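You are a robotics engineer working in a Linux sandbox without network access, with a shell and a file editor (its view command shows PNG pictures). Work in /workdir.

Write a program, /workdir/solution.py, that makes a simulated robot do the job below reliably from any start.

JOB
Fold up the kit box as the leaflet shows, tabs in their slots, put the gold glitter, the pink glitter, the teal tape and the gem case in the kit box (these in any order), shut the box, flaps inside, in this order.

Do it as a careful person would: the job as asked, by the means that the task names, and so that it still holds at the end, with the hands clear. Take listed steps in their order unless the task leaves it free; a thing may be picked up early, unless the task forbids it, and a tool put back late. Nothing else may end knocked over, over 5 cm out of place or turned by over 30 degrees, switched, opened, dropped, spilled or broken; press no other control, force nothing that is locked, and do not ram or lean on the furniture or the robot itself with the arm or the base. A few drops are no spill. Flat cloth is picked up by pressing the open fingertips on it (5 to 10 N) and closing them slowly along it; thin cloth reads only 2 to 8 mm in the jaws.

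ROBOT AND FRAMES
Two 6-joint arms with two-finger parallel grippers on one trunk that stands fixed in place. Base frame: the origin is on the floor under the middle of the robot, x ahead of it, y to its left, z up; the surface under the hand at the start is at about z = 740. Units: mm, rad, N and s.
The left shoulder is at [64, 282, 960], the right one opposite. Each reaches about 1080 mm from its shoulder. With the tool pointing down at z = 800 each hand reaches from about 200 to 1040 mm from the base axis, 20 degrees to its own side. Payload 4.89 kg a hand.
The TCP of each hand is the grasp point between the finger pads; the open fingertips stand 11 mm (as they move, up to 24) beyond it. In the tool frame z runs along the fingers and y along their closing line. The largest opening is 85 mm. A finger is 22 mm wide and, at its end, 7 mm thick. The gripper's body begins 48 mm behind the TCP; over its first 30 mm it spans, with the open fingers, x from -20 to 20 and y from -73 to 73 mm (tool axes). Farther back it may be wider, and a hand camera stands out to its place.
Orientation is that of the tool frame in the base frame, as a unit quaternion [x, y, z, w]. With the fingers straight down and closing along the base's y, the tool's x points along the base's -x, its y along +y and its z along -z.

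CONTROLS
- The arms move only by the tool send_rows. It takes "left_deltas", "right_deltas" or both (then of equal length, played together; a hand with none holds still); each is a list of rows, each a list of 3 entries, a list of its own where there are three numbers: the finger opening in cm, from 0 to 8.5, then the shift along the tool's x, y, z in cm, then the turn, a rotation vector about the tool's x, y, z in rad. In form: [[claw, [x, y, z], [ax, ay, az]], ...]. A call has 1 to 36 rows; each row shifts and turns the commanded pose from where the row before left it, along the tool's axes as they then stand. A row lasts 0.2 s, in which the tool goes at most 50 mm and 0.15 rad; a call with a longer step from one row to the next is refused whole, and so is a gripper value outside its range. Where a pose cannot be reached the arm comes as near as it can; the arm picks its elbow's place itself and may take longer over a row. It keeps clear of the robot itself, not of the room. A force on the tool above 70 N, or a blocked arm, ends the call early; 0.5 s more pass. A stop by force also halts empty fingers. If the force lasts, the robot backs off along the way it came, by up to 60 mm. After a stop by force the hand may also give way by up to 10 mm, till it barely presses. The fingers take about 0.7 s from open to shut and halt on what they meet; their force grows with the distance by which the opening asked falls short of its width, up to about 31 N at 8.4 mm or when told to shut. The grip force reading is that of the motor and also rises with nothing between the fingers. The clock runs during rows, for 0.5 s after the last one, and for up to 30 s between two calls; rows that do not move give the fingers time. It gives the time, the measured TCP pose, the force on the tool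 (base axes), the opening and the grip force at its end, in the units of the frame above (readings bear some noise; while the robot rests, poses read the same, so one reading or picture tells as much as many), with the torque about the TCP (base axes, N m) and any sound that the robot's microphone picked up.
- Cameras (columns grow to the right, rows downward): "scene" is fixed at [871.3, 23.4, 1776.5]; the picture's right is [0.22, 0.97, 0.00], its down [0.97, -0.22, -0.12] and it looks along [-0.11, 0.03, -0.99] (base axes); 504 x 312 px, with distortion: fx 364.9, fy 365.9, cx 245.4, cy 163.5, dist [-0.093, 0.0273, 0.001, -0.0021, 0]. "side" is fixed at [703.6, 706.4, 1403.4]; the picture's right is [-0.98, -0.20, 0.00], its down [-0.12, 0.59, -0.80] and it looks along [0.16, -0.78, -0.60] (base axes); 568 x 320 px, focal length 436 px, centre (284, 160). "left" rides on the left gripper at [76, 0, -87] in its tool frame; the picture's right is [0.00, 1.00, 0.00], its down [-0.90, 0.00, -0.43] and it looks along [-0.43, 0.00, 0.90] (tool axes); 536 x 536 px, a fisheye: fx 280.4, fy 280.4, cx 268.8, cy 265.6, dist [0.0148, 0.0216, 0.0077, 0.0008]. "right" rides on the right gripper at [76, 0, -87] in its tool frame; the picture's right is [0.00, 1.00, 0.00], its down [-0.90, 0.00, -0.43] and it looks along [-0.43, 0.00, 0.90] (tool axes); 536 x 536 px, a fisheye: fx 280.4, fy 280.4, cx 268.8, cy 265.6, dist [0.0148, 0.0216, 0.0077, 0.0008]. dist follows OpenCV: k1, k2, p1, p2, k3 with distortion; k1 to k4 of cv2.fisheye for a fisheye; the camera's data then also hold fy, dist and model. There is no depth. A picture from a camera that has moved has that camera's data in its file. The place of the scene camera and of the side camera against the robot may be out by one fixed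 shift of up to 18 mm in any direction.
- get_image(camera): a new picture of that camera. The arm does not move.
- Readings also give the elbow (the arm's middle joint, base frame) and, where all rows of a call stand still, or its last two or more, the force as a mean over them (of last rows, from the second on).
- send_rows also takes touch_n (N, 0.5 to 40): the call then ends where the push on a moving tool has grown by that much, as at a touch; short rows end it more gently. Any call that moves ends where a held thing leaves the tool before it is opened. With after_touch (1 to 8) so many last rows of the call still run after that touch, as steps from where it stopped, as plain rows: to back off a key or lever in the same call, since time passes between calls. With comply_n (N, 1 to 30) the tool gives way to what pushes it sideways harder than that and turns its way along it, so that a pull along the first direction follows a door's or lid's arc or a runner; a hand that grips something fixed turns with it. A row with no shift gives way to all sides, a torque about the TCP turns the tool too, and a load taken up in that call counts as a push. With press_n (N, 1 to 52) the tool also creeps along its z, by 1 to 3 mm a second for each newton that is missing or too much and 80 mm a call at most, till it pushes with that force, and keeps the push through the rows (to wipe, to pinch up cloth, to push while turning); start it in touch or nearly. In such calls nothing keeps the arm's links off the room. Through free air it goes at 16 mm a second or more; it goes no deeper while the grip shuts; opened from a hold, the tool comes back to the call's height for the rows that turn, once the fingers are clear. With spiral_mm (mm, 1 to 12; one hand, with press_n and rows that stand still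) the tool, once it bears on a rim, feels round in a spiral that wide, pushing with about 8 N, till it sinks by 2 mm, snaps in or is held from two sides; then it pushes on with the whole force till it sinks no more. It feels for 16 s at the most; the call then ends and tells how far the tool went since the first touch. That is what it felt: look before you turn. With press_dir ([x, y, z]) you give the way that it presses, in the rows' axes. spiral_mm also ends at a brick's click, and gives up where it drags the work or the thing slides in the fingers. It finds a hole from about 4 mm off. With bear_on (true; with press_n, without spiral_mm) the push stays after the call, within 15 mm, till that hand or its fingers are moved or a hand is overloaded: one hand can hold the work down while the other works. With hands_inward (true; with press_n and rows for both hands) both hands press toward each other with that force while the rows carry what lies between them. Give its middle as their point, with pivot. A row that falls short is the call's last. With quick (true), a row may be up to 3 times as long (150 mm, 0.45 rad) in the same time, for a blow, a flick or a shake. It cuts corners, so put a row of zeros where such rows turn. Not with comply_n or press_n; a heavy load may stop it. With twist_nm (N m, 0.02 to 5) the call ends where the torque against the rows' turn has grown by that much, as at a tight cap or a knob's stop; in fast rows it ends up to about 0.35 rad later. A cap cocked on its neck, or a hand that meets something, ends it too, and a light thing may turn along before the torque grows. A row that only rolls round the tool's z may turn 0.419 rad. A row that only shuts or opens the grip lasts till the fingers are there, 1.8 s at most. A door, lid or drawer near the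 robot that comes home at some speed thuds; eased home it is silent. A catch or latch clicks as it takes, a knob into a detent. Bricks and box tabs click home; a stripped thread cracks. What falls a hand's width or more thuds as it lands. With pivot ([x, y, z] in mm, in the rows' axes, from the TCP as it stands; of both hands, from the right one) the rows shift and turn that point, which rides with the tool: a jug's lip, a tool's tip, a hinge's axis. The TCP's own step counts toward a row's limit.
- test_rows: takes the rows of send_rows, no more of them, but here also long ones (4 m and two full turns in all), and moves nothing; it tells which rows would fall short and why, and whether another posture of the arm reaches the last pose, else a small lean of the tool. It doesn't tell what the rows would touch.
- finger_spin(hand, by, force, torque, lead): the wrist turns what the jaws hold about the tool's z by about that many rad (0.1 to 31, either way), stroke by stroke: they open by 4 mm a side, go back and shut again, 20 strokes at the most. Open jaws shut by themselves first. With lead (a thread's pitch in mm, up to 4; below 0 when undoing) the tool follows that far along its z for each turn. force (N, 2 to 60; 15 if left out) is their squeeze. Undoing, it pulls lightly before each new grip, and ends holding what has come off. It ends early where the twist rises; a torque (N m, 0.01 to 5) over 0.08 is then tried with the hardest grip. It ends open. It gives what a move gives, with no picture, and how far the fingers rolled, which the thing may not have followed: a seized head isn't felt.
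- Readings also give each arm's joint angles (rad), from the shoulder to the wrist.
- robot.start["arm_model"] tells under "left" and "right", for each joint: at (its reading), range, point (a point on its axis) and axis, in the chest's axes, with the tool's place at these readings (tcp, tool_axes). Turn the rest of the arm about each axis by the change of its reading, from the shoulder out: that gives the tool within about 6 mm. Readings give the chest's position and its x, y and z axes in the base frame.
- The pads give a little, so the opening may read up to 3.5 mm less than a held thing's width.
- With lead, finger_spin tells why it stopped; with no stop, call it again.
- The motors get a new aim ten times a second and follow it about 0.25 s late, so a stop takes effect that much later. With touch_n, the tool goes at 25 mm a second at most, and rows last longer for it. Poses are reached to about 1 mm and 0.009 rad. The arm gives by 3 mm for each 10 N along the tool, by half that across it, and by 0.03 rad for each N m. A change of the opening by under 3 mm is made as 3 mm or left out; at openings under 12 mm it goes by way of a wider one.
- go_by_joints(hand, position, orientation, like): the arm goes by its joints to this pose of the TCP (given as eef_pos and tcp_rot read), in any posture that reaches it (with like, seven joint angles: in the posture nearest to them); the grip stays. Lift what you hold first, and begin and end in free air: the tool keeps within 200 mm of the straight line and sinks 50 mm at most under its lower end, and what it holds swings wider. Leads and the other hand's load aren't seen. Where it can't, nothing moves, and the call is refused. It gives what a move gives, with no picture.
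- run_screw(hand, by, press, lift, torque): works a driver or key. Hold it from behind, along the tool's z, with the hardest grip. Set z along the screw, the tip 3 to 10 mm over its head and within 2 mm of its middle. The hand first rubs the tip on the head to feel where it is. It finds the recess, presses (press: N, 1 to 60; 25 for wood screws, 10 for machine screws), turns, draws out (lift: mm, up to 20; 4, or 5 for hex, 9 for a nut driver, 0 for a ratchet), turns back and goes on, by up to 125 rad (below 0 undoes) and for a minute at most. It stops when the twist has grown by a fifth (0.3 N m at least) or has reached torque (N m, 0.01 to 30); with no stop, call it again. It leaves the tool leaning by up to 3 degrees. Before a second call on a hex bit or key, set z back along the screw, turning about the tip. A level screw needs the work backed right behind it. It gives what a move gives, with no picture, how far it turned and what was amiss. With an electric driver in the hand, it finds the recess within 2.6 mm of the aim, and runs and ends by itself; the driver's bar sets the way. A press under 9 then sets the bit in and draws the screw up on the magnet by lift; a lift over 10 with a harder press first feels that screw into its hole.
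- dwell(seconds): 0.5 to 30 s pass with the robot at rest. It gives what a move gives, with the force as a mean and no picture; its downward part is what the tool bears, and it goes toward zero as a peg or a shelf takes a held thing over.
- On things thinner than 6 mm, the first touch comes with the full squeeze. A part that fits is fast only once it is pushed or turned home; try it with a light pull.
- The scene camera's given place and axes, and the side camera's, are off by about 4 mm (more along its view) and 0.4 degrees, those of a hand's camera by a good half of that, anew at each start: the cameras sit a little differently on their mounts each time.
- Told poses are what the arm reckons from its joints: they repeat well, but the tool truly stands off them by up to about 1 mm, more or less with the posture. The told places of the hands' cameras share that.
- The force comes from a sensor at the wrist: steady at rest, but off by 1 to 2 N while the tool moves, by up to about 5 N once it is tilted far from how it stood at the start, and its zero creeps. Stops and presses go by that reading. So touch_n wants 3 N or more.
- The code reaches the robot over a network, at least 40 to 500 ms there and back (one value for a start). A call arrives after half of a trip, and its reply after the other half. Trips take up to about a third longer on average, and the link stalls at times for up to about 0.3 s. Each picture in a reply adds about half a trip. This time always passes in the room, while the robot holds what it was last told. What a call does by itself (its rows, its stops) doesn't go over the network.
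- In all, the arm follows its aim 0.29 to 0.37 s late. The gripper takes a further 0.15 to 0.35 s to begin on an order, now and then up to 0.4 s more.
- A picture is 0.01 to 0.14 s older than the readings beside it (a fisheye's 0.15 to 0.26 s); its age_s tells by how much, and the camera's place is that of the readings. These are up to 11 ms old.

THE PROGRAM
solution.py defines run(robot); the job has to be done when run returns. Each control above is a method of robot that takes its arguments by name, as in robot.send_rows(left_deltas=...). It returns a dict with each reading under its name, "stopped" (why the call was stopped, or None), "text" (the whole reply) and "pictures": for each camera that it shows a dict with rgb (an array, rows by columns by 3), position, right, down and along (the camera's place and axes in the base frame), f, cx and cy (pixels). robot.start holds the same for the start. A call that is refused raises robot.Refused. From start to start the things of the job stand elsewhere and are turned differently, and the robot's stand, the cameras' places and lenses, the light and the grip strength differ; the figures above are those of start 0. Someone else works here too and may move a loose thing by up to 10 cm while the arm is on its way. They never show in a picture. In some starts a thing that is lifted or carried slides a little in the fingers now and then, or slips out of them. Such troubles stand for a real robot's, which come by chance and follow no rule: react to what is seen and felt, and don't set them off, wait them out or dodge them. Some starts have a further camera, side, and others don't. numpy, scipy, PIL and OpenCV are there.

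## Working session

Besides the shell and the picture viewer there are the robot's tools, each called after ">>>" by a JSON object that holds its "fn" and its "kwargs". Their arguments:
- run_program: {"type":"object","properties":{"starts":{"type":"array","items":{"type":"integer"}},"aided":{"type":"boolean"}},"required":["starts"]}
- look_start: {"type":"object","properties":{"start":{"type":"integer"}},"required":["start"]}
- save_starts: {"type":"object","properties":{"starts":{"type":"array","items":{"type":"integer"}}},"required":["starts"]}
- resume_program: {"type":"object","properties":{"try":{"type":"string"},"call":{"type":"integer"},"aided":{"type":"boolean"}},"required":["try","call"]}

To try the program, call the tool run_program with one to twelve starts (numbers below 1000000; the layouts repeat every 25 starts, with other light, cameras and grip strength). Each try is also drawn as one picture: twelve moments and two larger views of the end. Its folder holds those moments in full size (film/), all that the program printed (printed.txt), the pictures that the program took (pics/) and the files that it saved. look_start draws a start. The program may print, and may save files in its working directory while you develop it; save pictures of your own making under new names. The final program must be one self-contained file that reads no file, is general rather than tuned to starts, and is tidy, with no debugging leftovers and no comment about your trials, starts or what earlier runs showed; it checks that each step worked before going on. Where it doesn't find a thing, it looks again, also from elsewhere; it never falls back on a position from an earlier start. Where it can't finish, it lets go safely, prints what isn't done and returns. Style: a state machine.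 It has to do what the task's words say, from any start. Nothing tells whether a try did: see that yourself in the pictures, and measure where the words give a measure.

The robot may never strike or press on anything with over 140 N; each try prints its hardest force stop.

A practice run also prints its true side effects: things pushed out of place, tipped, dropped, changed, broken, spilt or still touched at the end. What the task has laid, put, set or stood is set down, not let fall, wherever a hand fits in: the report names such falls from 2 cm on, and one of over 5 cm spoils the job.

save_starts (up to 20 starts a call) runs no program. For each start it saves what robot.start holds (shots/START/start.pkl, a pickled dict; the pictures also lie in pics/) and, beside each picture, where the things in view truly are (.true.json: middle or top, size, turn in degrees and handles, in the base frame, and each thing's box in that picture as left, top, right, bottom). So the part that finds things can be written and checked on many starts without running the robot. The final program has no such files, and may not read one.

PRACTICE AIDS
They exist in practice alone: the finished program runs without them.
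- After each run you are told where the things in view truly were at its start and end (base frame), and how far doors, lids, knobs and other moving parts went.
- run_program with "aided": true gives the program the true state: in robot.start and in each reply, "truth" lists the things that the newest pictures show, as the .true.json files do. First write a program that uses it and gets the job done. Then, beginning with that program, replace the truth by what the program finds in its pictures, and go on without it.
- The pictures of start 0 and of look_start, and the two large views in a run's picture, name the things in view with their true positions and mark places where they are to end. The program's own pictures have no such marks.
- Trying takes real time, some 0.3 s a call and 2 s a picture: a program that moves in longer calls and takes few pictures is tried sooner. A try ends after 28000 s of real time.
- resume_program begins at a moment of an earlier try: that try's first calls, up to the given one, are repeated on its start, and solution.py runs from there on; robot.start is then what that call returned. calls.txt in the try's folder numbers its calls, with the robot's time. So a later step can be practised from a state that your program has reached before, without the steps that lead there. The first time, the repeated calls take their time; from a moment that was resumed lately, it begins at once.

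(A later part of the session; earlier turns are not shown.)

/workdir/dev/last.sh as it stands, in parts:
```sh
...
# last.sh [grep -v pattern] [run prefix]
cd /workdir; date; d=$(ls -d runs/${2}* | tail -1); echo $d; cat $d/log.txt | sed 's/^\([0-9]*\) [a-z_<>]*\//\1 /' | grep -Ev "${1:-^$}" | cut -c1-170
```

>>> {"fn": "run_program", "kwargs": {"starts": [13,2,3,5,9,10], "aided": true}}

```text
start 13: the program ran to its end; ended at 942 s after 370 calls; force stops 0; side effects: none; picture: runs/038_start13/film.png
truly, at the start (base frame, mm): kit box middle [729.0, -75.0, 741.0], turned 178.0 degrees; gold glitter middle [954.0, 116.0, 758.0], turned -88.0 degrees; kit box inside top [729.0, -76.0, 743.0], turned 178.0 degrees; pink glitter middle [959.0, -34.0, 758.0], turned -88.0 degrees; teal tape middle [956.0, 41.0, 757.0], turned -88.0 degrees; gem case middle [962.0, -114.0, 757.0], turned -88.0 degrees; kit box inner wall middle [734.0, 73.0, 741.0], turned to -0.0 degrees (shut 90.0, open 0.0); kit box lid flap middle [720.0, -335.0, 741.0], turned to 0.0 degrees (shut 90.0, open 0.0); kit box wall top middle [733.0, 45.0, 741.0], turned to -0.0 degrees (shut 90.0, open 0.0); kit box right front ear middle [620.0, 21.0, 741.0], turned to -0.0 degrees (shut 90.0, open 0.0); kit box lid middle [723.0, -253.0, 741.0], turned to -0.0 degrees (shut 90.0, open 0.0); kit box front wall middle [732.0, 17.0, 741.0], turned to -0.0 degrees (shut 90.0, open 0.0); kit box right lid wing middle [622.0, -252.0, 741.0], turned to 0.0 degrees (shut 90.0, open 0.0); kit box left lid wing middle [823.0, -259.0, 741.0], turned to 0.0 degrees (shut 90.0, open 0.0); kit box back wall middle [726.0, -166.0, 741.0], turned to -0.0 degrees (shut 90.0, open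 0.0); kit box left front ear middle [843.0, 14.0, 741.0], turned to -0.0 degrees (shut 90.0, open 0.0)
truly, at the end (base frame, mm): kit box middle [744.0, 108.0, 741.0], turned -180.0 degrees; gold glitter middle [744.0, 133.0, 753.0], turned -3.0 degrees; kit box inside top [744.0, 106.0, 743.0], turned -180.0 degrees; pink glitter middle [745.0, 84.0, 753.0], turned -3.0 degrees; teal tape middle [796.0, 107.0, 752.0], turned -93.0 degrees; gem case middle [690.0, 107.0, 752.0], turned 89.0 degrees; kit box wall top middle [744.0, 171.0, 791.0], turned to 92.5 degrees (shut 90.0, open 0.0); kit box lid middle [744.0, 101.0, 792.0], turned to 92.5 degrees (shut 90.0, open 0.0); kit box lid flap middle [744.0, 163.0, 771.0], turned to 87.2 degrees (shut 90.0, open 0.0); kit box front wall middle [744.0, 175.0, 767.0], turned to 89.4 degrees (shut 90.0, open 0.0); kit box inner wall middle [744.0, 168.0, 767.0], turned to 86.7 degrees (shut 90.0, open 0.0); kit box right front ear middle [687.0, 171.0, 767.0], turned to 89.6 degrees (shut 90.0, open 0.0); kit box back wall middle [744.0, 40.0, 767.0], turned to 87.5 degrees (shut 90.0, open 0.0); kit box left front ear middle [801.0, 171.0, 767.0], turned to 89.6 degrees (shut 90.0, open 0.0); kit box right back ear middle [685.0, 44.0, 767.0], turned to 89.4 degrees (shut 90.0, open 0.0); kit box left back ear middle [803.0, 45.0, 767.0], turned to 89.4 degrees (shut 90.0, open 0.0)
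truly, parts that move: kit box inner wall turns from 90 (shut) to 0 (open) degrees: -0 at the start, -0 to 125.9 on the way, 86.7 at the end; kit box lid flap turns from 90 (shut) to 0 (open) degrees: 0 at the start, 0 to 112.9 on the way, 87.2 at the end; kit box wall top turns from 90 (shut) to 0 (open) degrees: -0 at the start, -0 to 95.1 on the way, 92.5 at the end; kit box right front ear turns from 90 (shut) to 0 (open) degrees: -0 at the start, -27.9 to 148.5 on the way, 89.6 at the end; kit box lid turns from 90 (shut) to 0 (open) degrees: -0 at the start, -1 to 92.5 on the way, 92.5 at the end; kit box front wall turns from 90 (shut) to 0 (open) degrees: -0 at the start, -0.2 to 90.6 on the way, 89.4 at the end; kit box right lid wing turns from 90 (shut) to 0 (open) degrees: 0 at the start, 0 to 158.5 on the way, 90.1 at the end; kit box left lid wing turns from 90 (shut) to 0 (open) degrees: 0 at the start, 0 to 161.1 on the way, 95.9 at the end
fold_front_wall: the doubled front wall is not between the fingers
done

start 2: the program ran to its end; ended at 802 s after 338 calls; force stops 0; side effects: none; picture: runs/038_start2/film.png
truly, at the start (base frame, mm): kit box middle [786.0, -73.0, 741.0], turned 6.0 degrees; gold glitter middle [999.0, 135.0, 758.0], turned -92.0 degrees; kit box inside top [786.0, -71.0, 743.0], turned 6.0 degrees; pink glitter middle [994.0, -15.0, 758.0], turned -92.0 degrees; teal tape middle [996.0, 60.0, 757.0], turned -92.0 degrees; gem case middle [991.0, -95.0, 757.0], turned -92.0 degrees; kit box lid flap middle [759.0, 186.0, 741.0], turned to 0.0 degrees (shut 90.0, open 0.0); kit box left front ear middle [685.0, -177.0, 741.0], turned to -0.0 degrees (shut 90.0, open 0.0); kit box inner wall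 middle [801.0, -220.0, 741.0], turned to -0.0 degrees (shut 90.0, open 0.0); kit box left lid wing middle [667.0, 97.0, 741.0], turned to 0.0 degrees (shut 90.0, open 0.0); kit box wall top middle [798.0, -193.0, 741.0], turned to -0.0 degrees (shut 90.0, open 0.0); kit box front wall middle [795.0, -164.0, 741.0], turned to -0.0 degrees (shut 90.0, open 0.0); kit box lid middle [768.0, 104.0, 741.0], turned to -0.0 degrees (shut 90.0, open 0.0); kit box left side middle [675.0, -85.0, 741.0], turned to -0.0 degrees (shut 90.0, open 0.0); kit box left back ear middle [666.0, 6.0, 741.0], turned to 0.0 degrees (shut 90.0, open 0.0); kit box right front ear middle [906.0, -154.0, 741.0], turned to -0.0 degrees (shut 90.0, open 0.0)
truly, at the end (base frame, mm): kit box middle [747.0, -109.0, 741.0], turned 0.0 degrees; gold glitter middle [746.0, -134.0, 753.0], turned -180.0 degrees; kit box inside top [747.0, -107.0, 743.0], turned 0.0 degrees; pink glitter middle [747.0, -83.0, 753.0], turned 180.0 degrees; teal tape middle [796.0, -108.0, 752.0], turned 89.0 degrees; gem case middle [697.0, -109.0, 752.0], turned -89.0 degrees; kit box wall top middle [747.0, -172.0, 791.0], turned to 92.4 degrees (shut 90.0, open 0.0); kit box lid middle [747.0, -101.0, 791.0], turned to 92.6 degrees (shut 90.0, open 0.0); kit box lid flap middle [747.0, -164.0, 771.0], turned to 87.0 degrees (shut 90.0, open 0.0); kit box front wall middle [747.0, -175.0, 767.0], turned to 89.4 degrees (shut 90.0, open 0.0); kit box inner wall middle [747.0, -168.0, 767.0], turned to 86.8 degrees (shut 90.0, open 0.0); kit box left front ear middle [689.0, -172.0, 767.0], turned to 89.6 degrees (shut 90.0, open 0.0); kit box back wall middle [747.0, -41.0, 767.0], turned to 87.5 degrees (shut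 90.0, open 0.0); kit box right front ear middle [804.0, -172.0, 767.0], turned to 89.6 degrees (shut 90.0, open 0.0); kit box left back ear middle [688.0, -45.0, 767.0], turned to 89.4 degrees (shut 90.0, open 0.0); kit box right back ear middle [805.0, -45.0, 767.0], turned to 89.4 degrees (shut 90.0, open 0.0)
truly, parts that move: kit box lid flap turns from 90 (shut) to 0 (open) degrees: 0 at the start, 0 to 113.9 on the way, 87 at the end; kit box left front ear turns from 90 (shut) to 0 (open) degrees: -0 at the start, -27.4 to 147.7 on the way, 89.6 at the end; kit box inner wall turns from 90 (shut) to 0 (open) degrees: -0 at the start, -0 to 122.8 on the way, 86.8 at the end; kit box left lid wing turns from 90 (shut) to 0 (open) degrees: 0 at the start, 0 to 157.4 on the way, 89.8 at the end; kit box wall top turns from 90 (shut) to 0 (open) degrees: -0 at the start, -0 to 95.1 on the way, 92.4 at the end; kit box front wall turns from 90 (shut) to 0 (open) degrees: -0 at the start, -0.2 to 90.6 on the way, 89.4 at the end; kit box lid turns from 90 (shut) to 0 (open) degrees: -0 at the start, -0.9 to 92.6 on the way, 92.6 at the end; kit box left side turns from 90 (shut) to 0 (open) degrees: -0 at the start, -0 to 146 on the way, 89.8 at the end
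done

start 3: the program ran to its end; ended at 720 s after 303 calls; force stops 0; side effects: kb box is still touched; kb box inner is still touched; picture: runs/038_start3/film.png
truly, at the start (base frame, mm): kit box middle [774.0, -114.0, 741.0], turned -17.0 degrees; gold glitter middle [1002.0, 64.0, 758.0], turned -97.0 degrees; kit box inside top [774.0, -112.0, 743.0], turned -17.0 degrees; pink glitter middle [984.0, -85.0, 758.0], turned -97.0 degrees; teal tape middle [993.0, -11.0, 757.0], turned -97.0 degrees; gem case middle [975.0, -164.0, 757.0], turned -97.0 degrees; kit box left lid wing middle [729.0, 88.0, 741.0], turned to 0.0 degrees (shut 90.0, open 0.0); kit box left back ear middle [693.0, 5.0, 741.0], turned to 0.0 degrees (shut 90.0, open 0.0); kit box left front ear middle [641.0, -171.0, 741.0], turned to -0.0 degrees (shut 90.0, open 0.0); kit box left side middle [667.0, -82.0, 741.0], turned to -0.0 degrees (shut 90.0, open 0.0); kit box inner wall middle [732.0, -256.0, 741.0], turned to -0.0 degrees (shut 90.0, open 0.0); kit box wall top middle [740.0, -229.0, 741.0], turned to -0.0 degrees (shut 90.0, open 0.0); kit box front wall middle [748.0, -202.0, 741.0], turned to -0.0 degrees (shut 90.0, open 0.0); kit box lid middle [825.0, 57.0, 741.0], turned to -0.0 degrees (shut 90.0, open 0.0); kit box lid flap middle [848.0, 136.0, 741.0], turned to 0.0 degrees (shut 90.0, open 0.0); kit box back wall middle [800.0, -26.0, 741.0], turned to -0.0 degrees (shut 90.0, open 0.0)
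truly, at the end (base frame, mm): kit box middle [758.0, -103.0, 741.0], turned -2.0 degrees; gold glitter middle [1002.0, 64.0, 758.0], turned -97.0 degrees; kit box inside top [758.0, -101.0, 743.0], turned -2.0 degrees; pink glitter middle [984.0, -85.0, 758.0], turned -97.0 degrees; teal tape middle [993.0, -11.0, 757.0], turned -97.0 degrees; gem case middle [975.0, -164.0, 757.0], turned -97.0 degrees; kit box right front ear middle [813.0, -169.0, 766.0], turned to 87.5 degrees (shut 90.0, open 0.0); kit box back wall middle [761.0, -11.0, 741.0], turned to 0.2 degrees (shut 90.0, open 0.0); kit box inner wall middle [756.0, -179.0, 790.0], turned to 105.8 degrees (shut 90.0, open 0.0); kit box front wall middle [756.0, -185.0, 761.0], turned to 50.8 degrees (shut 90.0, open 0.0); kit box wall top middle [755.0, -202.0, 784.0], turned to 16.3 degrees (shut 90.0, open 0.0); kit box right side middle [845.0, -106.0, 767.0], turned to 90.3 degrees (shut 90.0, open 0.0); kit box right back ear middle [853.0, -15.0, 766.0], turned to -10.4 degrees (shut 90.0, open 0.0); kit box left back ear middle [669.0, -10.0, 766.0], turned to -12.0 degrees (shut 90.0, open 0.0); kit box left side middle [672.0, -100.0, 767.0], turned to 90.3 degrees (shut 90.0, open 0.0); kit box left front ear middle [699.0, -166.0, 766.0], turned to 87.5 degrees (shut 90.0, open 0.0)
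truly, parts that move: kit box left lid wing turns from 90 (shut) to 0 (open) degrees: 0 at the start, 0 to 0 on the way, 0 at the end; kit box left back ear turns from 90 (shut) to 0 (open) degrees: 0 at the start, -26.9 to 0.1 on the way, -12 at the end; kit box left front ear turns from 90 (shut) to 0 (open) degrees: -0 at the start, -26.9 to 148.5 on the way, 87.5 at the end; kit box left side turns from 90 (shut) to 0 (open) degrees: -0 at the start, -0 to 145.8 on the way, 90.3 at the end; kit box inner wall turns from 90 (shut) to 0 (open) degrees: -0 at the start, -0 to 132.3 on the way, 105.8 at the end; kit box wall top turns from 90 (shut) to 0 (open) degrees: -0 at the start, -0 to 26.5 on the way, 16.3 at the end; kit box front wall turns from 90 (shut) to 0 (open) degrees: -0 at the start, -0.1 to 90.4 on the way, 50.8 at the end; kit box lid turns from 90 (shut) to 0 (open) degrees: -0 at the start, -0.4 to 0.1 on the way, -0 at the end
fold_front_wall: the doubled front wall is not between the fingers
fold_front_wall: the doubled front wall is not between the fingers
fold_front_wall: the doubled front wall is not between the fingers
fold_front_wall: the doubled front wall is not between the fingers
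fold_front_wall: the doubled front wall is not between the fingers
fold_front_wall: the doubled front wall is not between the fingers
fold_front_wall: the doubled front wall is not between the fingers
fold_front_wall: the doubled front wall is not between the fingers
not done: fold_front_wall

start 5: the program ran to its end; ended at 902 s after 344 calls; force stops 0; side effects: none; picture: runs/038_start5/film.png
truly, at the start (base frame, mm): kit box middle [728.0, 87.0, 741.0], turned -9.0 degrees; gold glitter middle [979.0, 210.0, 758.0], turned -89.0 degrees; kit box inside top [729.0, 89.0, 743.0], turned -9.0 degrees; pink glitter middle [982.0, 60.0, 758.0], turned -89.0 degrees; teal tape middle [981.0, 135.0, 757.0], turned -89.0 degrees; gem case middle [984.0, -20.0, 757.0], turned -89.0 degrees; kit box left back ear middle [633.0, 195.0, 741.0], turned to 0.0 degrees (shut 90.0, open 0.0); kit box left lid wing middle [659.0, 282.0, 741.0], turned to 0.0 degrees (shut 90.0, open 0.0); kit box left side middle [618.0, 105.0, 741.0], turned to -0.0 degrees (shut 90.0, open 0.0); kit box left front ear middle [603.0, 14.0, 741.0], turned to -0.0 degrees (shut 90.0, open 0.0); kit box back wall middle [743.0, 178.0, 741.0], turned to -0.0 degrees (shut 90.0, open 0.0); kit box lid middle [757.0, 263.0, 741.0], turned to -0.0 degrees (shut 90.0, open 0.0); kit box lid flap middle [771.0, 344.0, 741.0], turned to 0.0 degrees (shut 90.0, open 0.0); kit box inner wall middle [704.0, -59.0, 741.0], turned to -0.0 degrees (shut 90.0, open 0.0); kit box front wall middle [713.0, -3.0, 741.0], turned to -0.0 degrees (shut 90.0, open 0.0); kit box wall top middle [709.0, -31.0, 741.0], turned to -0.0 degrees (shut 90.0, open 0.0)
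truly, at the end (base frame, mm): kit box middle [747.0, -107.0, 741.0], turned 0.0 degrees; gold glitter middle [747.0, -130.0, 753.0], turned 179.0 degrees; kit box inside top [747.0, -106.0, 743.0], turned 0.0 degrees; pink glitter middle [745.0, -76.0, 753.0], turned 178.0 degrees; teal tape middle [799.0, -105.0, 752.0], turned 89.0 degrees; gem case middle [699.0, -105.0, 752.0], turned -92.0 degrees; kit box wall top middle [747.0, -171.0, 791.0], turned to 92.4 degrees (shut 90.0, open 0.0); kit box lid middle [747.0, -100.0, 791.0], turned to 92.6 degrees (shut 90.0, open 0.0); kit box lid flap middle [747.0, -163.0, 771.0], turned to 87.1 degrees (shut 90.0, open 0.0); kit box front wall middle [747.0, -174.0, 767.0], turned to 89.4 degrees (shut 90.0, open 0.0); kit box inner wall middle [747.0, -167.0, 767.0], turned to 86.8 degrees (shut 90.0, open 0.0); kit box left front ear middle [689.0, -171.0, 767.0], turned to 89.6 degrees (shut 90.0, open 0.0); kit box back wall middle [747.0, -40.0, 767.0], turned to 87.5 degrees (shut 90.0, open 0.0); kit box right front ear middle [804.0, -171.0, 767.0], turned to 89.6 degrees (shut 90.0, open 0.0); kit box left back ear middle [688.0, -44.0, 767.0], turned to 89.4 degrees (shut 90.0, open 0.0); kit box right back ear middle [805.0, -44.0, 767.0], turned to 89.4 degrees (shut 90.0, open 0.0)
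truly, parts that move: kit box left back ear turns from 90 (shut) to 0 (open) degrees: 0 at the start, -24.3 to 151.8 on the way, 89.4 at the end; kit box left lid wing turns from 90 (shut) to 0 (open) degrees: 0 at the start, 0 to 157.4 on the way, 90.3 at the end; kit box left side turns from 90 (shut) to 0 (open) degrees: -0 at the start, -0 to 144.9 on the way, 89.8 at the end; kit box left front ear turns from 90 (shut) to 0 (open) degrees: -0 at the start, -24.3 to 149.2 on the way, 89.6 at the end; kit box back wall turns from 90 (shut) to 0 (open) degrees: -0 at the start, -1.5 to 90.5 on the way, 87.5 at the end; kit box lid turns from 90 (shut) to 0 (open) degrees: -0 at the start, -1 to 92.6 on the way, 92.6 at the end; kit box lid flap turns from 90 (shut) to 0 (open) degrees: 0 at the start, 0 to 113 on the way, 87.1 at the end; kit box inner wall turns from 90 (shut) to 0 (open) degrees: -0 at the start, -0 to 123.1 on the way, 86.8 at the end
done

start 9: the program ran to its end; ended at 824 s after 338 calls; force stops 0; side effects: none; picture: runs/038_start9/film.png
truly, at the start (base frame, mm): kit box middle [733.0, -111.0, 741.0], turned -158.0 degrees; gold glitter middle [996.0, 92.0, 758.0], turned -93.0 degrees; kit box inside top [734.0, -112.0, 743.0], turned -158.0 degrees; pink glitter middle [988.0, -57.0, 758.0], turned -93.0 degrees; teal tape middle [992.0, 17.0, 757.0], turned -93.0 degrees; gem case middle [983.0, -137.0, 757.0], turned -93.0 degrees; kit box right side middle [630.0, -153.0, 741.0], turned to 0.0 degrees (shut 90.0, open 0.0); kit box right back ear middle [665.0, -237.0, 741.0], turned to 0.0 degrees (shut 90.0, open 0.0); kit box inner wall middle [677.0, 26.0, 741.0], turned to -0.0 degrees (shut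 90.0, open 0.0); kit box right front ear middle [595.0, -68.0, 741.0], turned to -0.0 degrees (shut 90.0, open 0.0); kit box wall top middle [688.0, 0.0, 741.0], turned to -0.0 degrees (shut 90.0, open 0.0); kit box right lid wing middle [709.0, -317.0, 741.0], turned to 0.0 degrees (shut 90.0, open 0.0); kit box front wall middle [698.0, -26.0, 741.0], turned to -0.0 degrees (shut 90.0, open 0.0); kit box back wall middle [768.0, -196.0, 741.0], turned to -0.0 degrees (shut 90.0, open 0.0); kit box left front ear middle [801.0, 17.0, 741.0], turned to -0.0 degrees (shut 90.0, open 0.0); kit box lid middle [801.0, -276.0, 741.0], turned to -0.0 degrees (shut 90.0, open 0.0)
truly, at the end (base frame, mm): kit box middle [747.0, 107.0, 741.0], turned 180.0 degrees; gold glitter middle [746.0, 136.0, 753.0], turned 1.0 degrees; kit box inside top [747.0, 105.0, 743.0], turned 180.0 degrees; pink glitter middle [746.0, 83.0, 753.0], turned 0.0 degrees; teal tape middle [800.0, 105.0, 752.0], turned -76.0 degrees; gem case middle [694.0, 106.0, 752.0], turned 90.0 degrees; kit box wall top middle [747.0, 170.0, 791.0], turned to 92.6 degrees (shut 90.0, open 0.0); kit box lid middle [747.0, 100.0, 792.0], turned to 92.3 degrees (shut 90.0, open 0.0); kit box lid flap middle [747.0, 162.0, 771.0], turned to 87.3 degrees (shut 90.0, open 0.0); kit box front wall middle [747.0, 174.0, 767.0], turned to 89.4 degrees (shut 90.0, open 0.0); kit box inner wall middle [747.0, 166.0, 767.0], turned to 86.6 degrees (shut 90.0, open 0.0); kit box right front ear middle [690.0, 170.0, 767.0], turned to 89.6 degrees (shut 90.0, open 0.0); kit box back wall middle [747.0, 39.0, 767.0], turned to 87.5 degrees (shut 90.0, open 0.0); kit box left front ear middle [804.0, 170.0, 767.0],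 turned to 89.6 degrees (shut 90.0, open 0.0); kit box right back ear middle [688.0, 43.0, 767.0], turned to 89.4 degrees (shut 90.0, open 0.0); kit box left back ear middle [805.0, 43.0, 767.0], turned to 89.4 degrees (shut 90.0, open 0.0)
truly, parts that move: kit box right side turns from 90 (shut) to 0 (open) degrees: 0 at the start, 0 to 145.7 on the way, 89.8 at the end; kit box right back ear turns from 90 (shut) to 0 (open) degrees: 0 at the start, -26.6 to 149.2 on the way, 89.4 at the end; kit box inner wall turns from 90 (shut) to 0 (open) degrees: -0 at the start, -0 to 123.7 on the way, 86.6 at the end; kit box right front ear turns from 90 (shut) to 0 (open) degrees: -0 at the start, -26.6 to 148.1 on the way, 89.6 at the end; kit box wall top turns from 90 (shut) to 0 (open) degrees: -0 at the start, -0 to 95.1 on the way, 92.6 at the end; kit box right lid wing turns from 90 (shut) to 0 (open) degrees: 0 at the start, 0 to 155.1 on the way, 90.1 at the end; kit box front wall turns from 90 (shut) to 0 (open) degrees: -0 at the start, -0.2 to 90.6 on the way, 89.4 at the end; kit box back wall turns from 90 (shut) to 0 (open) degrees: -0 at the start, -1.3 to 90.5 on the way, 87.5 at the end
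done

start 10: the program ran to its end; ended at 716 s after 323 calls; force stops 0; side effects: none; picture: runs/038_start10/film.png
truly, at the start (base frame, mm): kit box middle [799.0, -33.0, 741.0], turned -1.0 degrees; gold glitter middle [1026.0, -59.0, 758.0], turned 94.0 degrees; kit box inside top [799.0, -32.0, 743.0], turned -1.0 degrees; pink glitter middle [1016.0, 91.0, 758.0], turned 94.0 degrees; teal tape middle [1021.0, 16.0, 757.0], turned 94.0 degrees; gem case middle [1011.0, 171.0, 757.0], turned 94.0 degrees; kit box left front ear middle [686.0, -125.0, 741.0], turned to -0.0 degrees (shut 90.0, open 0.0); kit box left side middle [687.0, -32.0, 741.0], turned to -0.0 degrees (shut 90.0, open 0.0); kit box left lid wing middle [700.0, 149.0, 741.0], turned to 0.0 degrees (shut 90.0, open 0.0); kit box left back ear middle [688.0, 59.0, 741.0], turned to 0.0 degrees (shut 90.0, open 0.0); kit box wall top middle [798.0, -154.0, 741.0], turned to -0.0 degrees (shut 90.0, open 0.0); kit box inner wall middle [797.0, -182.0, 741.0], turned to -0.0 degrees (shut 90.0, open 0.0); kit box front wall middle [798.0, -125.0, 741.0], turned to -0.0 degrees (shut 90.0, open 0.0); kit box lid flap middle [801.0, 227.0, 741.0], turned to 0.0 degrees (shut 90.0, open 0.0); kit box lid middle [800.0, 145.0, 741.0], turned to -0.0 degrees (shut 90.0, open 0.0); kit box back wall middle [800.0, 58.0, 741.0], turned to -0.0 degrees (shut 90.0, open 0.0)
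truly, at the end (base frame, mm): kit box middle [747.0, -1.0, 741.0], turned 90.0 degrees; gold glitter middle [772.0, -2.0, 753.0], turned 90.0 degrees; kit box inside top [745.0, -1.0, 743.0], turned 90.0 degrees; pink glitter middle [723.0, -2.0, 753.0], turned 90.0 degrees; teal tape middle [1021.0, 16.0, 757.0], turned 94.0 degrees; gem case middle [1011.0, 171.0, 757.0], turned 94.0 degrees; kit box right lid wing middle [608.0, 79.0, 831.0], turned to 95.4 degrees (shut 90.0, open 0.0); kit box left lid wing middle [608.0, -83.0, 831.0], turned to 90.3 degrees (shut 90.0, open 0.0); kit box right side middle [747.0, 85.0, 767.0], turned to 89.8 degrees (shut 90.0, open 0.0); kit box left side middle [747.0, -88.0, 767.0], turned to 89.8 degrees (shut 90.0, open 0.0); kit box lid flap middle [558.0, -1.0, 878.0], turned to 60.4 degrees (shut 90.0, open 0.0); kit box right back ear middle [684.0, 57.0, 767.0], turned to 90.9 degrees (shut 90.0, open 0.0); kit box left back ear middle [684.0, -60.0, 767.0], turned to 89.5 degrees (shut 90.0, open 0.0); kit box lid middle [597.0, -1.0, 816.0], turned to 4.2 degrees (shut 90.0, open 0.0); kit box wall top middle [811.0, -1.0, 791.0], turned to 93.3 degrees (shut 90.0, open 0.0); kit box right front ear middle [810.0, 56.0, 767.0], turned to 89.6 degrees (shut 90.0, open 0.0)
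truly, parts that move: kit box left front ear turns from 90 (shut) to 0 (open) degrees: -0 at the start, -27.9 to 147.4 on the way, 89.6 at the end; kit box left side turns from 90 (shut) to 0 (open) degrees: -0 at the start, -0 to 146.2 on the way, 89.8 at the end; kit box left lid wing turns from 90 (shut) to 0 (open) degrees: 0 at the start, 0 to 157.2 on the way, 90.3 at the end; kit box left back ear turns from 90 (shut) to 0 (open) degrees: 0 at the start, -27.9 to 151.5 on the way, 89.5 at the end; kit box wall top turns from 90 (shut) to 0 (open) degrees: -0 at the start, -0 to 95.1 on the way, 93.3 at the end; kit box inner wall turns from 90 (shut) to 0 (open) degrees: -0 at the start, -0 to 126.8 on the way, 85.8 at the end; kit box front wall turns from 90 (shut) to 0 (open) degrees: -0 at the start, -0.1 to 90.6 on the way, 89.4 at the end; kit box lid flap turns from 90 (shut) to 0 (open) degrees: 0 at the start, 0 to 113.8 on the way, 60.4 at the end
pack: a thing lies out of reach
pack: a thing lies out of reach
pack: a thing lies out of reach
pack: a thing lies out of reach
pack: a thing lies out of reach
pack: a thing lies out of reach
pack: a thing lies out of reach
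pack: a thing lies out of reach
pack: a thing lies out of reach
pack: a thing lies out of reach
not done: pack
```

```bash
cd /workdir; for s in 13 2 3 5 9 10; do echo "--- $s"; grep -E "LOOK|THING|TROUBLE" runs/038_start$s/log.txt | head -34 | sed 's/LOOK //; s/THING //; s/ gem gold pink teal//' | tr '\n' '|' | cut -c1-1900; echo; done
```

```text
--- 13
d(-8,-8,0) m0.53 err(-1.0,1.8,0.2)|gold m0.00 None None|gold m0.00 None None|gold m0.90 [-5.7, -1.4] (0, 8.0)|pink m0.93 [1.8, 0.7] (0, 8.0)|teal m0.96 [2.5, 0.9] (0, 8.0)|gem  m0.91 [2.8, 0.7] (94, 8.0)|d(1,0,-0) m0.50 err(-0.0,0.0,0.1)|d(0,0,-0) m0.52 err(0.3,0.3,0.1) nS88/87 nFE-4/-13|d(-1,-0,0) m0.58 err(-0.3,0.7,0.0)|d(-0,0,0) m0.60 err(0.1,-0.0,-0.1) fS86/86|d(2,0,0) m0.59 err(-0.2,0.2,0.2) nFE88/88 fFE86/85|!! TROUBLE fold_front_wall the doubled front wall is not between the fingers|d(2,0,0) m0.56 err(-0.2,0.9,-0.3) FW54/51 WT14/1 IW48/64|d(3,2,1) m0.63 err(0.2,0.2,0.0) FW90/89|d(1,-0,0) m0.59 err(0.1,-0.0,0.0) nBE90/90 fBE90/90|d(3,0,-0) m0.59 err(0.1,0.0,-0.1) fW98/96|d(-1,0,0) m0.57 err(0.6,0.3,0.0) nW94/95|d(1,-1,0) m0.58 err(0.7,0.6,0.0) FL60/60|d(3,1,-0) m0.53 err(1.4,-0.2,-0.1) BW40/37 LID4/9|gold m0.89 [0.4, 0.4] (0, 8.0)|gold m0.93 [1.3, -0.5] (0, 8.0)|d(-0,-0,0) m0.53 err(1.2,-0.5,-0.1) gold|pink m0.00 None None|pink m0.48 None None|pink m0.32 None None|pink m0.94 [1.9, 0.8] (0, 8.0)|pink m0.92 [-1.0, 1.4] (0, 8.0)|d(0,0,0) m0.55 err(1.3,-0.5,-0.1) gold pink|teal m0.84 [2.3, 2.4] (0, 8.0)|teal m0.98 [1.2, -0.6] (0, 8.0)|d(0,-0,0) m0.52 err(0.6,0.3,0.1) gold pink teal|gem  m0.40 None None|gem  m0.87 [4.2, -5.1] (98, 8.0)|

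--- 2
d(0,1,-0) m0.57 err(1.8,-0.3,-0.1)|gold m0.91 [0.3, 0.6] (0, 8.0)|pink m0.95 [2.3, 0.5] (0, 8.0)|teal m0.97 [2.2, 0.8] (0, 8.0)|gem  m0.81 [2.8, 0.3] (80, 8.0)|d(-1,0,0) m0.54 err(2.2,-1.0,0.1)|d(0,-0,-0) m0.52 err(0.9,-1.2,0.0) nS86/87|d(-1,-0,0) m0.58 err(0.5,-1.1,0.1)|d(-0,-0,-0) m0.61 err(-0.1,-0.5,0.1) fS86/86|d(2,-0,-0) m0.61 err(0.4,-0.6,-0.2) nFE88/88 fFE86/86|d(4,-2,1) m0.61 err(0.2,-0.2,0.1) FW90/89|d(-0,0,1) m0.62 err(0.8,0.4,0.3) nBE90/89 fBE92/91|d(2,-0,-0) m0.63 err(-0.1,-0.8,-0.3) fW96/95|d(-0,0,0) m0.57 err(0.1,-0.6,0.1) nW94/94|d(1,0,0) m0.54 err(0.2,-0.9,0.1) FL60/60|d(3,-0,-0) m0.50 err(0.1,-0.2,0.1) BW40/38 LID4/6|gold m0.92 [0.8, 0.6] (0, 8.0)|gold m0.94 [0.9, 2.8] (0, 8.0)|d(0,0,0) m0.50 err(0.1,-0.0,0.2) gold|pink m0.96 [1.7, 0.6] (0, 8.0)|pink m0.93 [0.1, -1.1] (0, 8.0)|d(-0,-0,-0) m0.51 err(-0.3,-0.4,-0.0) gold pink|teal m0.98 [1.7, 0.8] (0, 8.0)|teal m0.98 [1.4, 2.8] (0, 8.0)|d(0,-0,0) m0.49 err(-0.0,-0.5,-0.0) gold pink teal|gem  m0.88 [2.9, 0.0] (84, 8.0)|gem  m0.96 [0.8, -1.0] (88, 8.0)|d(0,-0,0) m0.49 err(0.0,-0.5,-0.0) gem  gold pink teal|d(2,-4,0) m0.50 err(-0.2,0.4,0.0) BW88/88 LID92/93 FL96/87 gem  gold pink teal|

--- 3
d(-10,2,0) m0.57 err(-1.8,-1.3,0.2)|gold m0.92 [-0.0, -3.5] (0, 8.0)|pink m0.93 [-0.9, -3.2] (0, 8.0)|teal m0.94 [-0.7, -2.9] (0, 8.0)|gem  m0.81 [-2.9, -3.6] (74, 8.0)|d(0,0,-0) m0.55 err(-1.8,-1.0,-0.2)|d(0,0,0) m0.57 err(-0.3,-1.0,0.1) nS86/87|d(29,-6,-2) m0.57 err(-0.2,-1.1,0.2)|d(0,0,0) m0.59 err(0.3,-0.8,0.0)|d(-0,-1,-0) m0.60 err(-0.8,-0.8,-0.1) fS88/86|d(1,-0,-0) m0.59 err(-0.6,-0.8,0.3) nFE90/88 fFE86/84|!! TROUBLE fold_front_wall the doubled front wall is not between the fingers|d(3,-4,-0) m0.54 err(0.5,-1.3,0.1) FW48/52 WT48/13 IW48/79|!! TROUBLE fold_front_wall the doubled front wall is not between the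 fingers|d(1,-0,-0) m0.55 err(0.6,-2.6,-0.2) FW42/41 WT42/13 IW50/79|!! TROUBLE fold_front_wall the doubled front wall is not between the fingers|d(1,1,0) m0.58 err(0.9,-1.3,0.2) FW42/41 WT42/13 IW48/79|!! TROUBLE fold_front_wall the doubled front wall is not between the fingers|d(1,-1,-0) m0.56 err(0.8,-2.6,0.6) FW42/41 WT42/13 IW50/79|!! TROUBLE fold_front_wall the doubled front wall is not between the fingers|d(1,1,-0) m0.47 err(-0.3,-2.1,0.2) FW46/41 WT36/13 IW52/79|!! TROUBLE fold_front_wall the doubled front wall is not between the fingers|d(1,2,0) m0.56 err(-0.7,-2.1,0.2) FW44/41 WT38/13 IW50/79|!! TROUBLE fold_front_wall the doubled front wall is not between the fingers|d(2,1,0) m0.53 err(-0.2,-0.6,0.2) FW36/41 WT48/13 IW50/79|!! TROUBLE fold_front_wall the doubled front wall is not between the fingers|

--- 5
d(6,1,-0) m0.55 err(1.0,-2.5,-0.4)|gold m0.84 [-1.9, -1.8] (0, 8.0)|pink m0.43 None None|pink m0.00 None None|pink m0.00 None None|pink m0.89 [2.0, 0.8] (0, 8.0)|teal m0.87 [0.3, 0.0] (0, 8.0)|gem  m0.76 [1.9, 1.5] (94, 8.0)|d(-1,0,0) m0.57 err(0.5,0.0,0.0)|d(0,-0,0) m0.58 err(-0.1,-0.0,0.1) nS86/86|d(-1,0,0) m0.59 err(-0.9,-1.0,0.0)|d(-1,-1,-0) m0.59 err(-1.1,-0.8,-0.1) fS86/86|d(2,-0,-0) m0.60 err(-0.8,-1.0,-0.0) nFE90/88 fFE86/85|d(5,-3,-1) m0.61 err(-0.9,-0.1,-0.1) FW90/89|d(1,0,0) m0.62 err(0.1,0.0,0.2) nBE90/90 fBE90/90|d(3,0,0) m0.62 err(-0.7,-0.5,0.1) fW98/95|d(-3,-1,-0) m0.61 err(0.6,0.2,0.4) nW94/94|d(2,1,0) m0.56 err(0.2,-0.6,0.6) FL62/61|d(3,-2,-0) m0.53 err(0.1,0.0,-0.2) BW40/38 LID4/7|gold m0.25 None None|gold m0.00 None None|gold m0.88 [-4.9, -6.4] (0, 8.0)|gold m0.93 [3.8, -1.5] (0, 8.0)|d(-0,1,0) m0.53 err(0.0,0.5,-0.0) gold|pink m0.91 [2.0, 0.9] (0, 8.0)|pink m0.93 [4.7, -1.4] (0, 8.0)|d(-0,-1,-0) m0.53 err(-0.1,-0.1,-0.3) gold pink|teal m0.86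 [0.5, 0.0] (0, 8.0)|teal m0.98 [3.8, -1.3] (0, 8.0)|d(-0,-1,-0) m0.53 err(-0.2,0.0,-0.4) gold pink teal|gem  m0.74 [1.7, 1.2] (94, 8.0)|gem  m0.90 [-0.1, -1.4] (88, 8.0)|d(0,1,0) m0.51 err(0.2,0.5,-0.3) gem  gold pink teal|d(2,-2,-0) m0.63 err(-0.4,-0.2,-0.1) BW88/88 LID92/93 FL88/87 gem  gold pink teal|

--- 9
d(-2,-14,0) m0.55 err(-1.1,0.3,0.4)|gold m0.85 [-0.1, -1.2] (0, 8.0)|pink m0.94 [0.1, -1.4] (0, 8.0)|teal m0.93 [0.8, -0.5] (0, 8.0)|gem  m0.84 [-1.3, -1.6] (86, 8.0)|d(0,0,0) m0.52 err(-0.3,1.0,0.0)|d(0,0,0) m0.53 err(1.6,1.2,0.0) nS86/87|d(-1,0,-0) m0.54 err(1.2,1.0,-0.1)|d(0,1,0) m0.55 err(-0.5,1.0,0.2) fS86/87|d(2,-1,0) m0.56 err(0.8,0.5,0.2) nFE90/88 fFE86/86|d(6,3,-0) m0.61 err(1.3,0.1,0.1) FW90/89|d(1,0,0) m0.59 err(0.6,1.5,0.0) nBE88/88 fBE90/91|d(4,-1,0) m0.60 err(0.1,1.0,0.0) fW96/94|d(-1,0,0) m0.57 err(1.6,1.3,0.1) nW92/93|d(1,-1,0) m0.56 err(0.7,0.9,0.1) FL60/60|d(3,2,0) m0.52 err(0.9,-0.3,0.3) BW40/38 LID4/6|gold m0.86 [-0.3, -1.0] (0, 8.0)|gold m0.92 [-2.0, -0.1] (0, 8.0)|d(0,-0,-0) m0.53 err(1.0,-0.5,0.2) gold|pink m0.94 [0.1, -1.4] (0, 8.0)|pink m0.92 [-0.6, 0.1] (0, 8.0)|d(0,0,0) m0.54 err(1.1,-0.1,0.2) gold pink|teal m0.93 [0.8, -0.4] (0, 8.0)|teal m0.98 [-2.7, -0.2] (0, 8.0)|d(1,-3,1) m0.51 err(1.0,-0.3,-0.1) gold pink teal|gem  m0.75 [0.8, -1.2] (72, 8.0)|gem  m0.95 [-0.7, 0.3] (88, 8.0)|d(-0,0,0) m0.51 err(0.9,-0.0,0.0) gem  gold pink teal|d(3,2,0) m0.55 err(0.6,0.2,0.1) BW88/88 LID92/92 FL90/87 gem  gold pink teal|

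--- 10
d(1,-1,-0) m0.51 err(-0.2,-2.6,0.3)|gold m0.91 [-0.8, -1.3] (0, 8.0)|pink m0.92 [1.2, -2.5] (0, 8.0)|teal m0.95 [0.2, -2.1] (0, 8.0)|gem  m0.86 [-1.2, -3.5] (94, 8.0)|d(0,0,0) m0.56 err(0.1,0.0,0.1)|d(0,-1,0) m0.59 err(0.6,-0.5,0.2) nS88/87|d(-0,0,0) m0.56 err(-0.5,-1.0,0.0)|d(-0,-1,-0) m0.57 err(-0.2,-0.8,-0.1) fS86/86|d(2,0,-0) m0.59 err(0.6,-0.3,-0.1) nFE88/87 fFE88/86|d(4,-3,-0) m0.59 err(1.0,-0.6,0.3) FW90/89|d(-0,0,0) m0.57 err(0.8,-0.5,0.0) nBE90/90 fBE90/91|d(3,-0,-0) m0.58 err(0.2,-0.8,-0.1) fW98/96|d(-2,-1,-0) m0.59 err(1.4,-0.5,0.4) nW94/94|d(1,0,-0) m0.59 err(0.6,-0.2,0.3) FL60/60|d(2,-2,0) m0.57 err(0.1,-0.9,0.1) BW40/40 LID4/4|gold m0.89 [-0.9, -1.9] (0, 8.0)|gold m0.93 [0.6, -3.7] (0, 8.0)|d(0,0,-0) m0.58 err(0.4,-0.9,0.0) gold|pink m0.92 [0.4, -2.8] (0, 8.0)|pink m0.92 [0.3, 1.1] (0, 8.0)|d(0,0,0) m0.58 err(0.7,-0.8,0.1) gold pink|teal m0.97 [-0.1, -1.9] (0, 8.0)|!! TROUBLE pack a thing lies out of reach|d(-0,0,0) m0.58 err(0.5,-0.5,0.1) gold pink|teal m0.96 [-0.1, -1.9] (0, 8.0)|!! TROUBLE pack a thing lies out of reach|d(0,-0,-0) m0.58 err(0.6,-0.7,0.0) gold pink|teal m0.96 [-0.0, -1.9] (0, 8.0)|!! TROUBLE pack a thing lies out of reach|d(-0,0,0) m0.58 err(0.4,-0.5,0.2) gold pink|teal m0.96 [-0.1, -1.9] (0, 8.0)|!! TROUBLE pack a thing lies out of reach|d(0,-1,-0) m0.56 err(0.7,-1.1,0.1) gold pink|
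```

```bash
cd /workdir; for s in 3 13; do echo "--- $s"; awk '/== fold_front_wall/{c++} c>=1&&c<=2' runs/038_start$s/log.txt | sed 's/^\([0-9]*\) [a-z_<>]*\//\1 /; s/fold_front_wall://' | cut -c1-150 | sed -n 8,48p; done
```

```text
--- 3
105 lift_edge:833 L(1,45,7.7)f(-4,-1,25) F(-0,-182,-0.2)f(-1,-8,2) |2,1,-0
106 lift_edge:839 L(2,47,7.8)f(-3,4,25) F(0,-180,0.2)f(1,-15,1) |2,3,-0
107 lift_edge:839 L(2,47,7.8)f(-2,4,25) F(0,-179,0.2)f(1,-16,2) |3,3,-0
108 lift_edge:846 L(2,48,7.5)f(-2,6,24) F(-0,-154,36.7)f(-0,-4,3) |3,5,-1 IW=47 WT=13 fS=84
109 lift_edge:848 L(2,48,7.5)f(-2,5,24) F(-0,-192,1.5) |3,4,-1 IW=20 WT=1
110 1004 L(2,45,7.6)f(-1,5,24) F(-0,-64,73.5)f(1,-1,3) |3,2,-1 IW=66 WT=13 FW=72
111 1006 L(2,45,7.6)f(-1,4,24) F(-0,-155,71.6) |3,2,-1 IW=33 WT=1 FW=33
112 1013 L(2,44,7.5)f(0,2,24) F(52,-172,70.6)w44.5 |4,1,-0
113 1014 L(2,44,7.5)f(1,1,23) F(52,-92,75.1)f(-1,-1,2)w44.0 |4,1,-0 IW=50 WT=7 FW=75
114 1015 L(2,44,7.5)f(1,2,24) F(52,-53,56.7)f(1,1,4)w48.0 |4,1,-0 IW=67 WT=12 FW=90 fFE=90
115 1018 L(2,44,7.5)f(1,2,24) F(52,-52,43.7)f(0,1,6)w43.2 |4,1,-0 IW=95 FW=87
116 1018 L(2,44,7.5)f(2,0,24) F(52,-52,35.9)f(-2,3,13)w39.5 |4,1,-0 IW=118 FW=90
117 1018 L(2,44,7.4)f(2,-0,25) F(52,-50,28.6)f(-3,-0,3)w44.8 |4,1,-0 STOP stopped in row 4 (right hand): the held thing left the tool; the comma
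118 1018 L(3,44,7.6)f(3,-1,24) F(52,-51,28.1)f(-5,13,13)w44.0 |4,-0,-0 IW=122
119 1018 L(3,42,7.5)f(4,-5,25) F(52,-52,20.9)f(-2,3,3)w48.5 |4,-2,-0 STOP stopped in row 4 (right hand): the held thing left the tool; the comma
120 1018 L(3,41,7.7)f(3,-6,24) F(51,-53,20.6)f(-2,3,3)w47.5 |4,-2,-1 IW=126 STOP stopped in row 4 (right hand): the held thing left the tool; the comm
121 1018 L(3,41,7.7)f(4,-7,24) F(51,-53,20.6)f(-2,1,4)w47.2 |4,-2,-1 STOP stopped in row 4 (right hand): the held thing left the tool; the comma
122 1018 L(3,41,7.8)f(4,-7,24) F(51,-54,19.7)f(-3,16,8)w46.8 |4,-2,-1
123 1018 L(3,41,7.7)f(4,-8,24) F(51,-54,20.2)f(-2,7,5)w46.8 |4,-3,-1 IW=129 fS=86 STOP stopped in row 3 (right hand): the held thing left the tool; th
124 1018 L(3,40,7.8)f(4,-8,25) F(51,-54,19.6)f(-2,10,6)w46.5 |4,-3,-1 WT=14 STOP stopped in row 4 (right hand): the held thing left the tool; the comm
125 1018 L(3,40,7.8)f(4,-8,25) F(51,-55,19.9)f(-2,10,6)w46.0 |4,-3,-1 nS=87 STOP stopped in row 4 (right hand): the held thing left the tool; the comm
126 1018 L(3,40,7.7)f(4,-8,25) F(51,-55,19.4)f(-2,11,6)w45.5 |3,-3,-1 STOP stopped in row 4 (right hand): the held thing left the tool; the comma
127 1018 L(3,40,7.7)f(5,-9,24) F(51,-55,18.9)f(-2,11,6)w45.5 |3,-3,-1 STOP stopped in row 4 (right hand): the held thing left the tool; the comma
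128 1018 L(3,40,7.7)f(5,-9,24) F(51,-56,18.7)f(-1,10,6)w45.2 |3,-3,-1 WT=17 STOP stopped in row 4 (right hand): the held thing left the tool; the comm
129 1018 L(3,40,7.8)f(5,-10,24) F(51,-56,19.0)f(-2,9,6)w45.2 |3,-3,-1 IW=132 STOP stopped in row 4 (right hand): the held thing left the tool; the com
130 1018 L(3,40,7.9)f(5,-9,24) F(51,-56,20.1)f(-2,9,6)w44.5 |3,-4,-1 STOP stopped in row 4 (right hand): the held thing left the tool; the comma
131 1018 L(3,40,7.9)f(5,-10,24) F(51,-56,18.6)f(-2,7,5)w44.8 |3,-4,-1 WT=20 STOP stopped in row 4 (right hand): the held thing left the tool; the comm
132 1018 L(3,40,7.9)f(4,-10,24) F(51,-57,19.2)f(-2,6,5)w44.0 |3,-4,-1 STOP stopped in row 4 (right hand): the held thing left the tool; the comma
133 1018 L(3,40,7.8)f(4,-10,24) F(51,-56,18.5)f(-2,5,4)w44.5 |3,-4,-1 STOP stopped in row 4 (right hand): the held thing left the tool; the comma
134 1018 L(3,40,7.9)f(5,-10,24) F(51,-57,18.3)f(-2,3,3)w44.5 |3,-4,-1 WT=23 STOP stopped in row 4 (right hand): the held thing left the tool; the comm
135 1018 L(3,39,7.9)f(4,-10,24) F(51,-57,18.8)f(-2,1,4)w43.5 |3,-4,-1 fS=89 STOP stopped in row 4 (right hand): the held thing left the tool; the comm
136 1018 L(3,39,7.9)f(4,-10,24) F(51,-57,18.4)f(-2,2,3)w44.0 |3,-4,-1 STOP stopped in row 4 (right hand): the held thing left the tool; the comma
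137 1018 L(3,40,7.9)f(5,-11,24) F(51,-57,18.2)f(-5,15,8)w43.2 |3,-4,-1
138 grip:210 L(3,39,7.9)f(5,-11,24) F(51,-57,18.3)f(-6,14,8)w43.2 |3,-4,-1 WT=26
139 grip:210 L(3,39,7.9)f(5,-11,24) F(51,-57,18.3)f(-5,14,8)w43.2 |3,-4,-1 nS=89
140 grip:210 L(3,39,7.9)f(5,-11,24) F(51,-57,18.3)f(-5,14,8)w43.2 |3,-4,-1
141 grip:210 L(3,39,7.9)f(5,-11,24) F(51,-58,18.3)f(-5,14,8)w42.8 |3,-4,-1
!! TROUBLE fold_front_wall the doubled front wall is not between the fingers
142 grip:210 L(3,39,7.9)f(4,-10,25) F(51,-57,24.2)f(-1,0,4)w66.5 |3,-4,-1 IW=114 WT=17 FW=83
143 rise:233 L(3,40,7.8)f(3,-9,25) F(52,-64,114.1)w63.5 |3,-3,-1 IW=79 WT=13 FW=52 fFE=85
144 rise:233 L(3,40,7.8)f(3,-8,25) F(53,-64,120.0)w63.5 |3,-3,-1
--- 13
97 lift_edge:833 F(-0,-182,0.3)f(-2,-8,2) L(1,44,7.5)f(-6,1,24) |1,0,-0
98 lift_edge:839 F(1,-180,0.4)f(-1,-17,1) L(2,47,7.4)f(-4,7,24) |1,2,0
99 lift_edge:846 F(0,-156,41.4)f(-2,-10,9) L(2,48,7.2)f(-3,9,24) |2,3,0 IW=49 WT=10
100 lift_edge:848 F(0,-192,1.3) L(2,48,7.2)f(-3,7,24) |2,3,0 IW=22 WT=1
101 1004 F(1,-63,73.1)f(0,-2,3) L(3,46,7.3)f(-2,6,24) |2,1,0 IW=65 WT=13 FW=74
102 1006 F(1,-155,71.7) L(3,45,7.3)f(-2,6,24) |2,1,0 IW=33 WT=1 FW=35
103 1013 F(52,-172,71.0)w43.5 L(3,45,7.3)f(-2,5,24) |2,1,0
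104 1014 F(52,-92,75.3)f(-1,-2,1)w43.5 L(3,45,7.3)f(-2,5,24) |2,1,0 IW=49 WT=7 FW=77
105 1015 F(52,-53,56.3)f(-2,0,6)w46.8 L(2,45,7.4)f(-2,5,24) |2,1,0 IW=66 WT=11 FW=90 fFE=91
106 1018 F(53,-52,44.5)f(-0,-1,4)w40.0 L(2,45,7.4)f(-2,5,24) |2,1,0 IW=81 STOP stopped in row 5 (left hand): the held thing left the tool; the comman
107 1018 F(53,-52,44.3)f(0,0,6)w40.8 L(2,45,7.4)f(-1,4,24) |2,1,0
108 1018 F(53,-56,32.6)f(-0,-5,7)w36.0 L(2,45,7.3)f(-1,4,26) |2,1,0 WT=7 nFE=92
109 1018 F(53,-58,26.4)f(-2,-5,12)w34.8 L(2,45,7.3)f(-1,3,25) |2,1,0 IW=93
110 1018 F(53,-59,19.2)f(-0,-1,10)w35.2 L(2,45,7.3)f(-1,4,25) |2,1,0 IW=104
111 1018 F(53,-62,18.5)f(1,3,10)w35.2 L(2,45,7.3)f(-1,4,26) |2,1,0 IW=107 nFE=89 FW=86
112 grip:210 F(53,-62,18.4)f(0,1,10)w35.2 L(2,45,7.3)f(-1,3,26) |2,1,0
113 grip:210 F(53,-62,18.3)f(-0,1,10)w35.2 L(2,45,7.3)f(-1,3,26) |2,1,0
114 grip:210 F(53,-63,18.3)f(-0,0,10)w35.2 L(2,44,7.3)f(-1,3,25) |2,-0,0
115 grip:210 F(53,-63,18.3)f(-0,0,10)w35.2 L(2,44,7.3)f(-1,3,25) |2,-0,0
!! TROUBLE fold_front_wall the doubled front wall is not between the fingers
116 grip:210 F(53,-63,24.8)f(-2,-1,4)w61.5 L(2,44,7.3)f(-1,3,25) |2,-0,0 IW=94
117 rise:233 F(52,-63,111.1)w55.5 L(2,44,7.3)f(-1,3,26) |2,-0,0 IW=64 WT=1 FW=52 fFE=85
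118 rise:233 F(52,-63,120.0)w55.2 L(3,44,7.3)f(-1,3,26) |2,-0,0
119 rise:233 L(0,109,106.9) |2,1,0
120 rise:233 L(-0,116,120.1) |2,1,0
121 hover:686 F(-9,-64,164.8) L(-11,155,165.3) |2,1,0
LOOK d(2,0,0) m0.56 err(-0.2,0.9,-0.3) FW54/51 WT14/1 IW48/64
== fold_front_wall after call 123 t=332
124 pin:745 F(1,-190,90.1) L(-1,44,70.0) |0,1,0
125 lower:203 L(-1,45,11.4) |0,1,0
126 press:224 L(-1,45,7.2)f(-7,2,26) |0,1,0
127 1013 F(51,-172,73.9)w43.5 L(-0,45,7.2)f(-6,1,26) |0,1,0
128 1014 F(52,-92,77.2)w43.5 L(-0,45,7.2)f(-6,1,25) |0,1,0 IW=68 FW=68
129 1015 F(52,-54,56.7)f(-0,-1,3)w43.5 L(0,45,7.2)f(-5,1,25) |1,1,0 IW=90 WT=5 FW=90 fFE=90
130 1018 F(52,-53,43.3)f(-1,-0,4)w38.0 L(0,45,7.3)f(-4,-0,25) |1,1,0 IW=109 WT=8
131 1018 F(52,-53,33.3)f(-1,1,7)w32.5 L(0,45,7.3)f(-4,0,25) |1,1,0 IW=121 WT=12
132 1018 F(53,-55,24.4)f(-0,2,3)w25.5 L(-0,45,7.6)f(-3,-1,25) |1,1,0 WT=26 fS=86 STOP stopped in row 4 (left hand): the held thing left the tool; the 
133 1018 F(52,-56,21.1)f(0,3,4)w25.5 L(-0,45,7.6)f(-4,-0,25) |1,1,0 IW=126
134 1018 F(51,-59,13.2)f(-1,2,0)w29.2 L(0,45,7.6)f(-4,-0,25) |1,1,0 IW=123 WT=36 STOP stopped in row 4 (left hand): the held thing left the tool; the 
135 1018 F(52,-58,12.9)f(-2,5,-0)w20.5 L(0,45,7.6)f(-3,-1,25) |1,1,0 WT=39 nS=87
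136 1018 F(52,-62,11.9)f(-0,5,0)w12.5 L(0,44,7.6)f(-3,-1,25) |1,-0,1 WT=52
```

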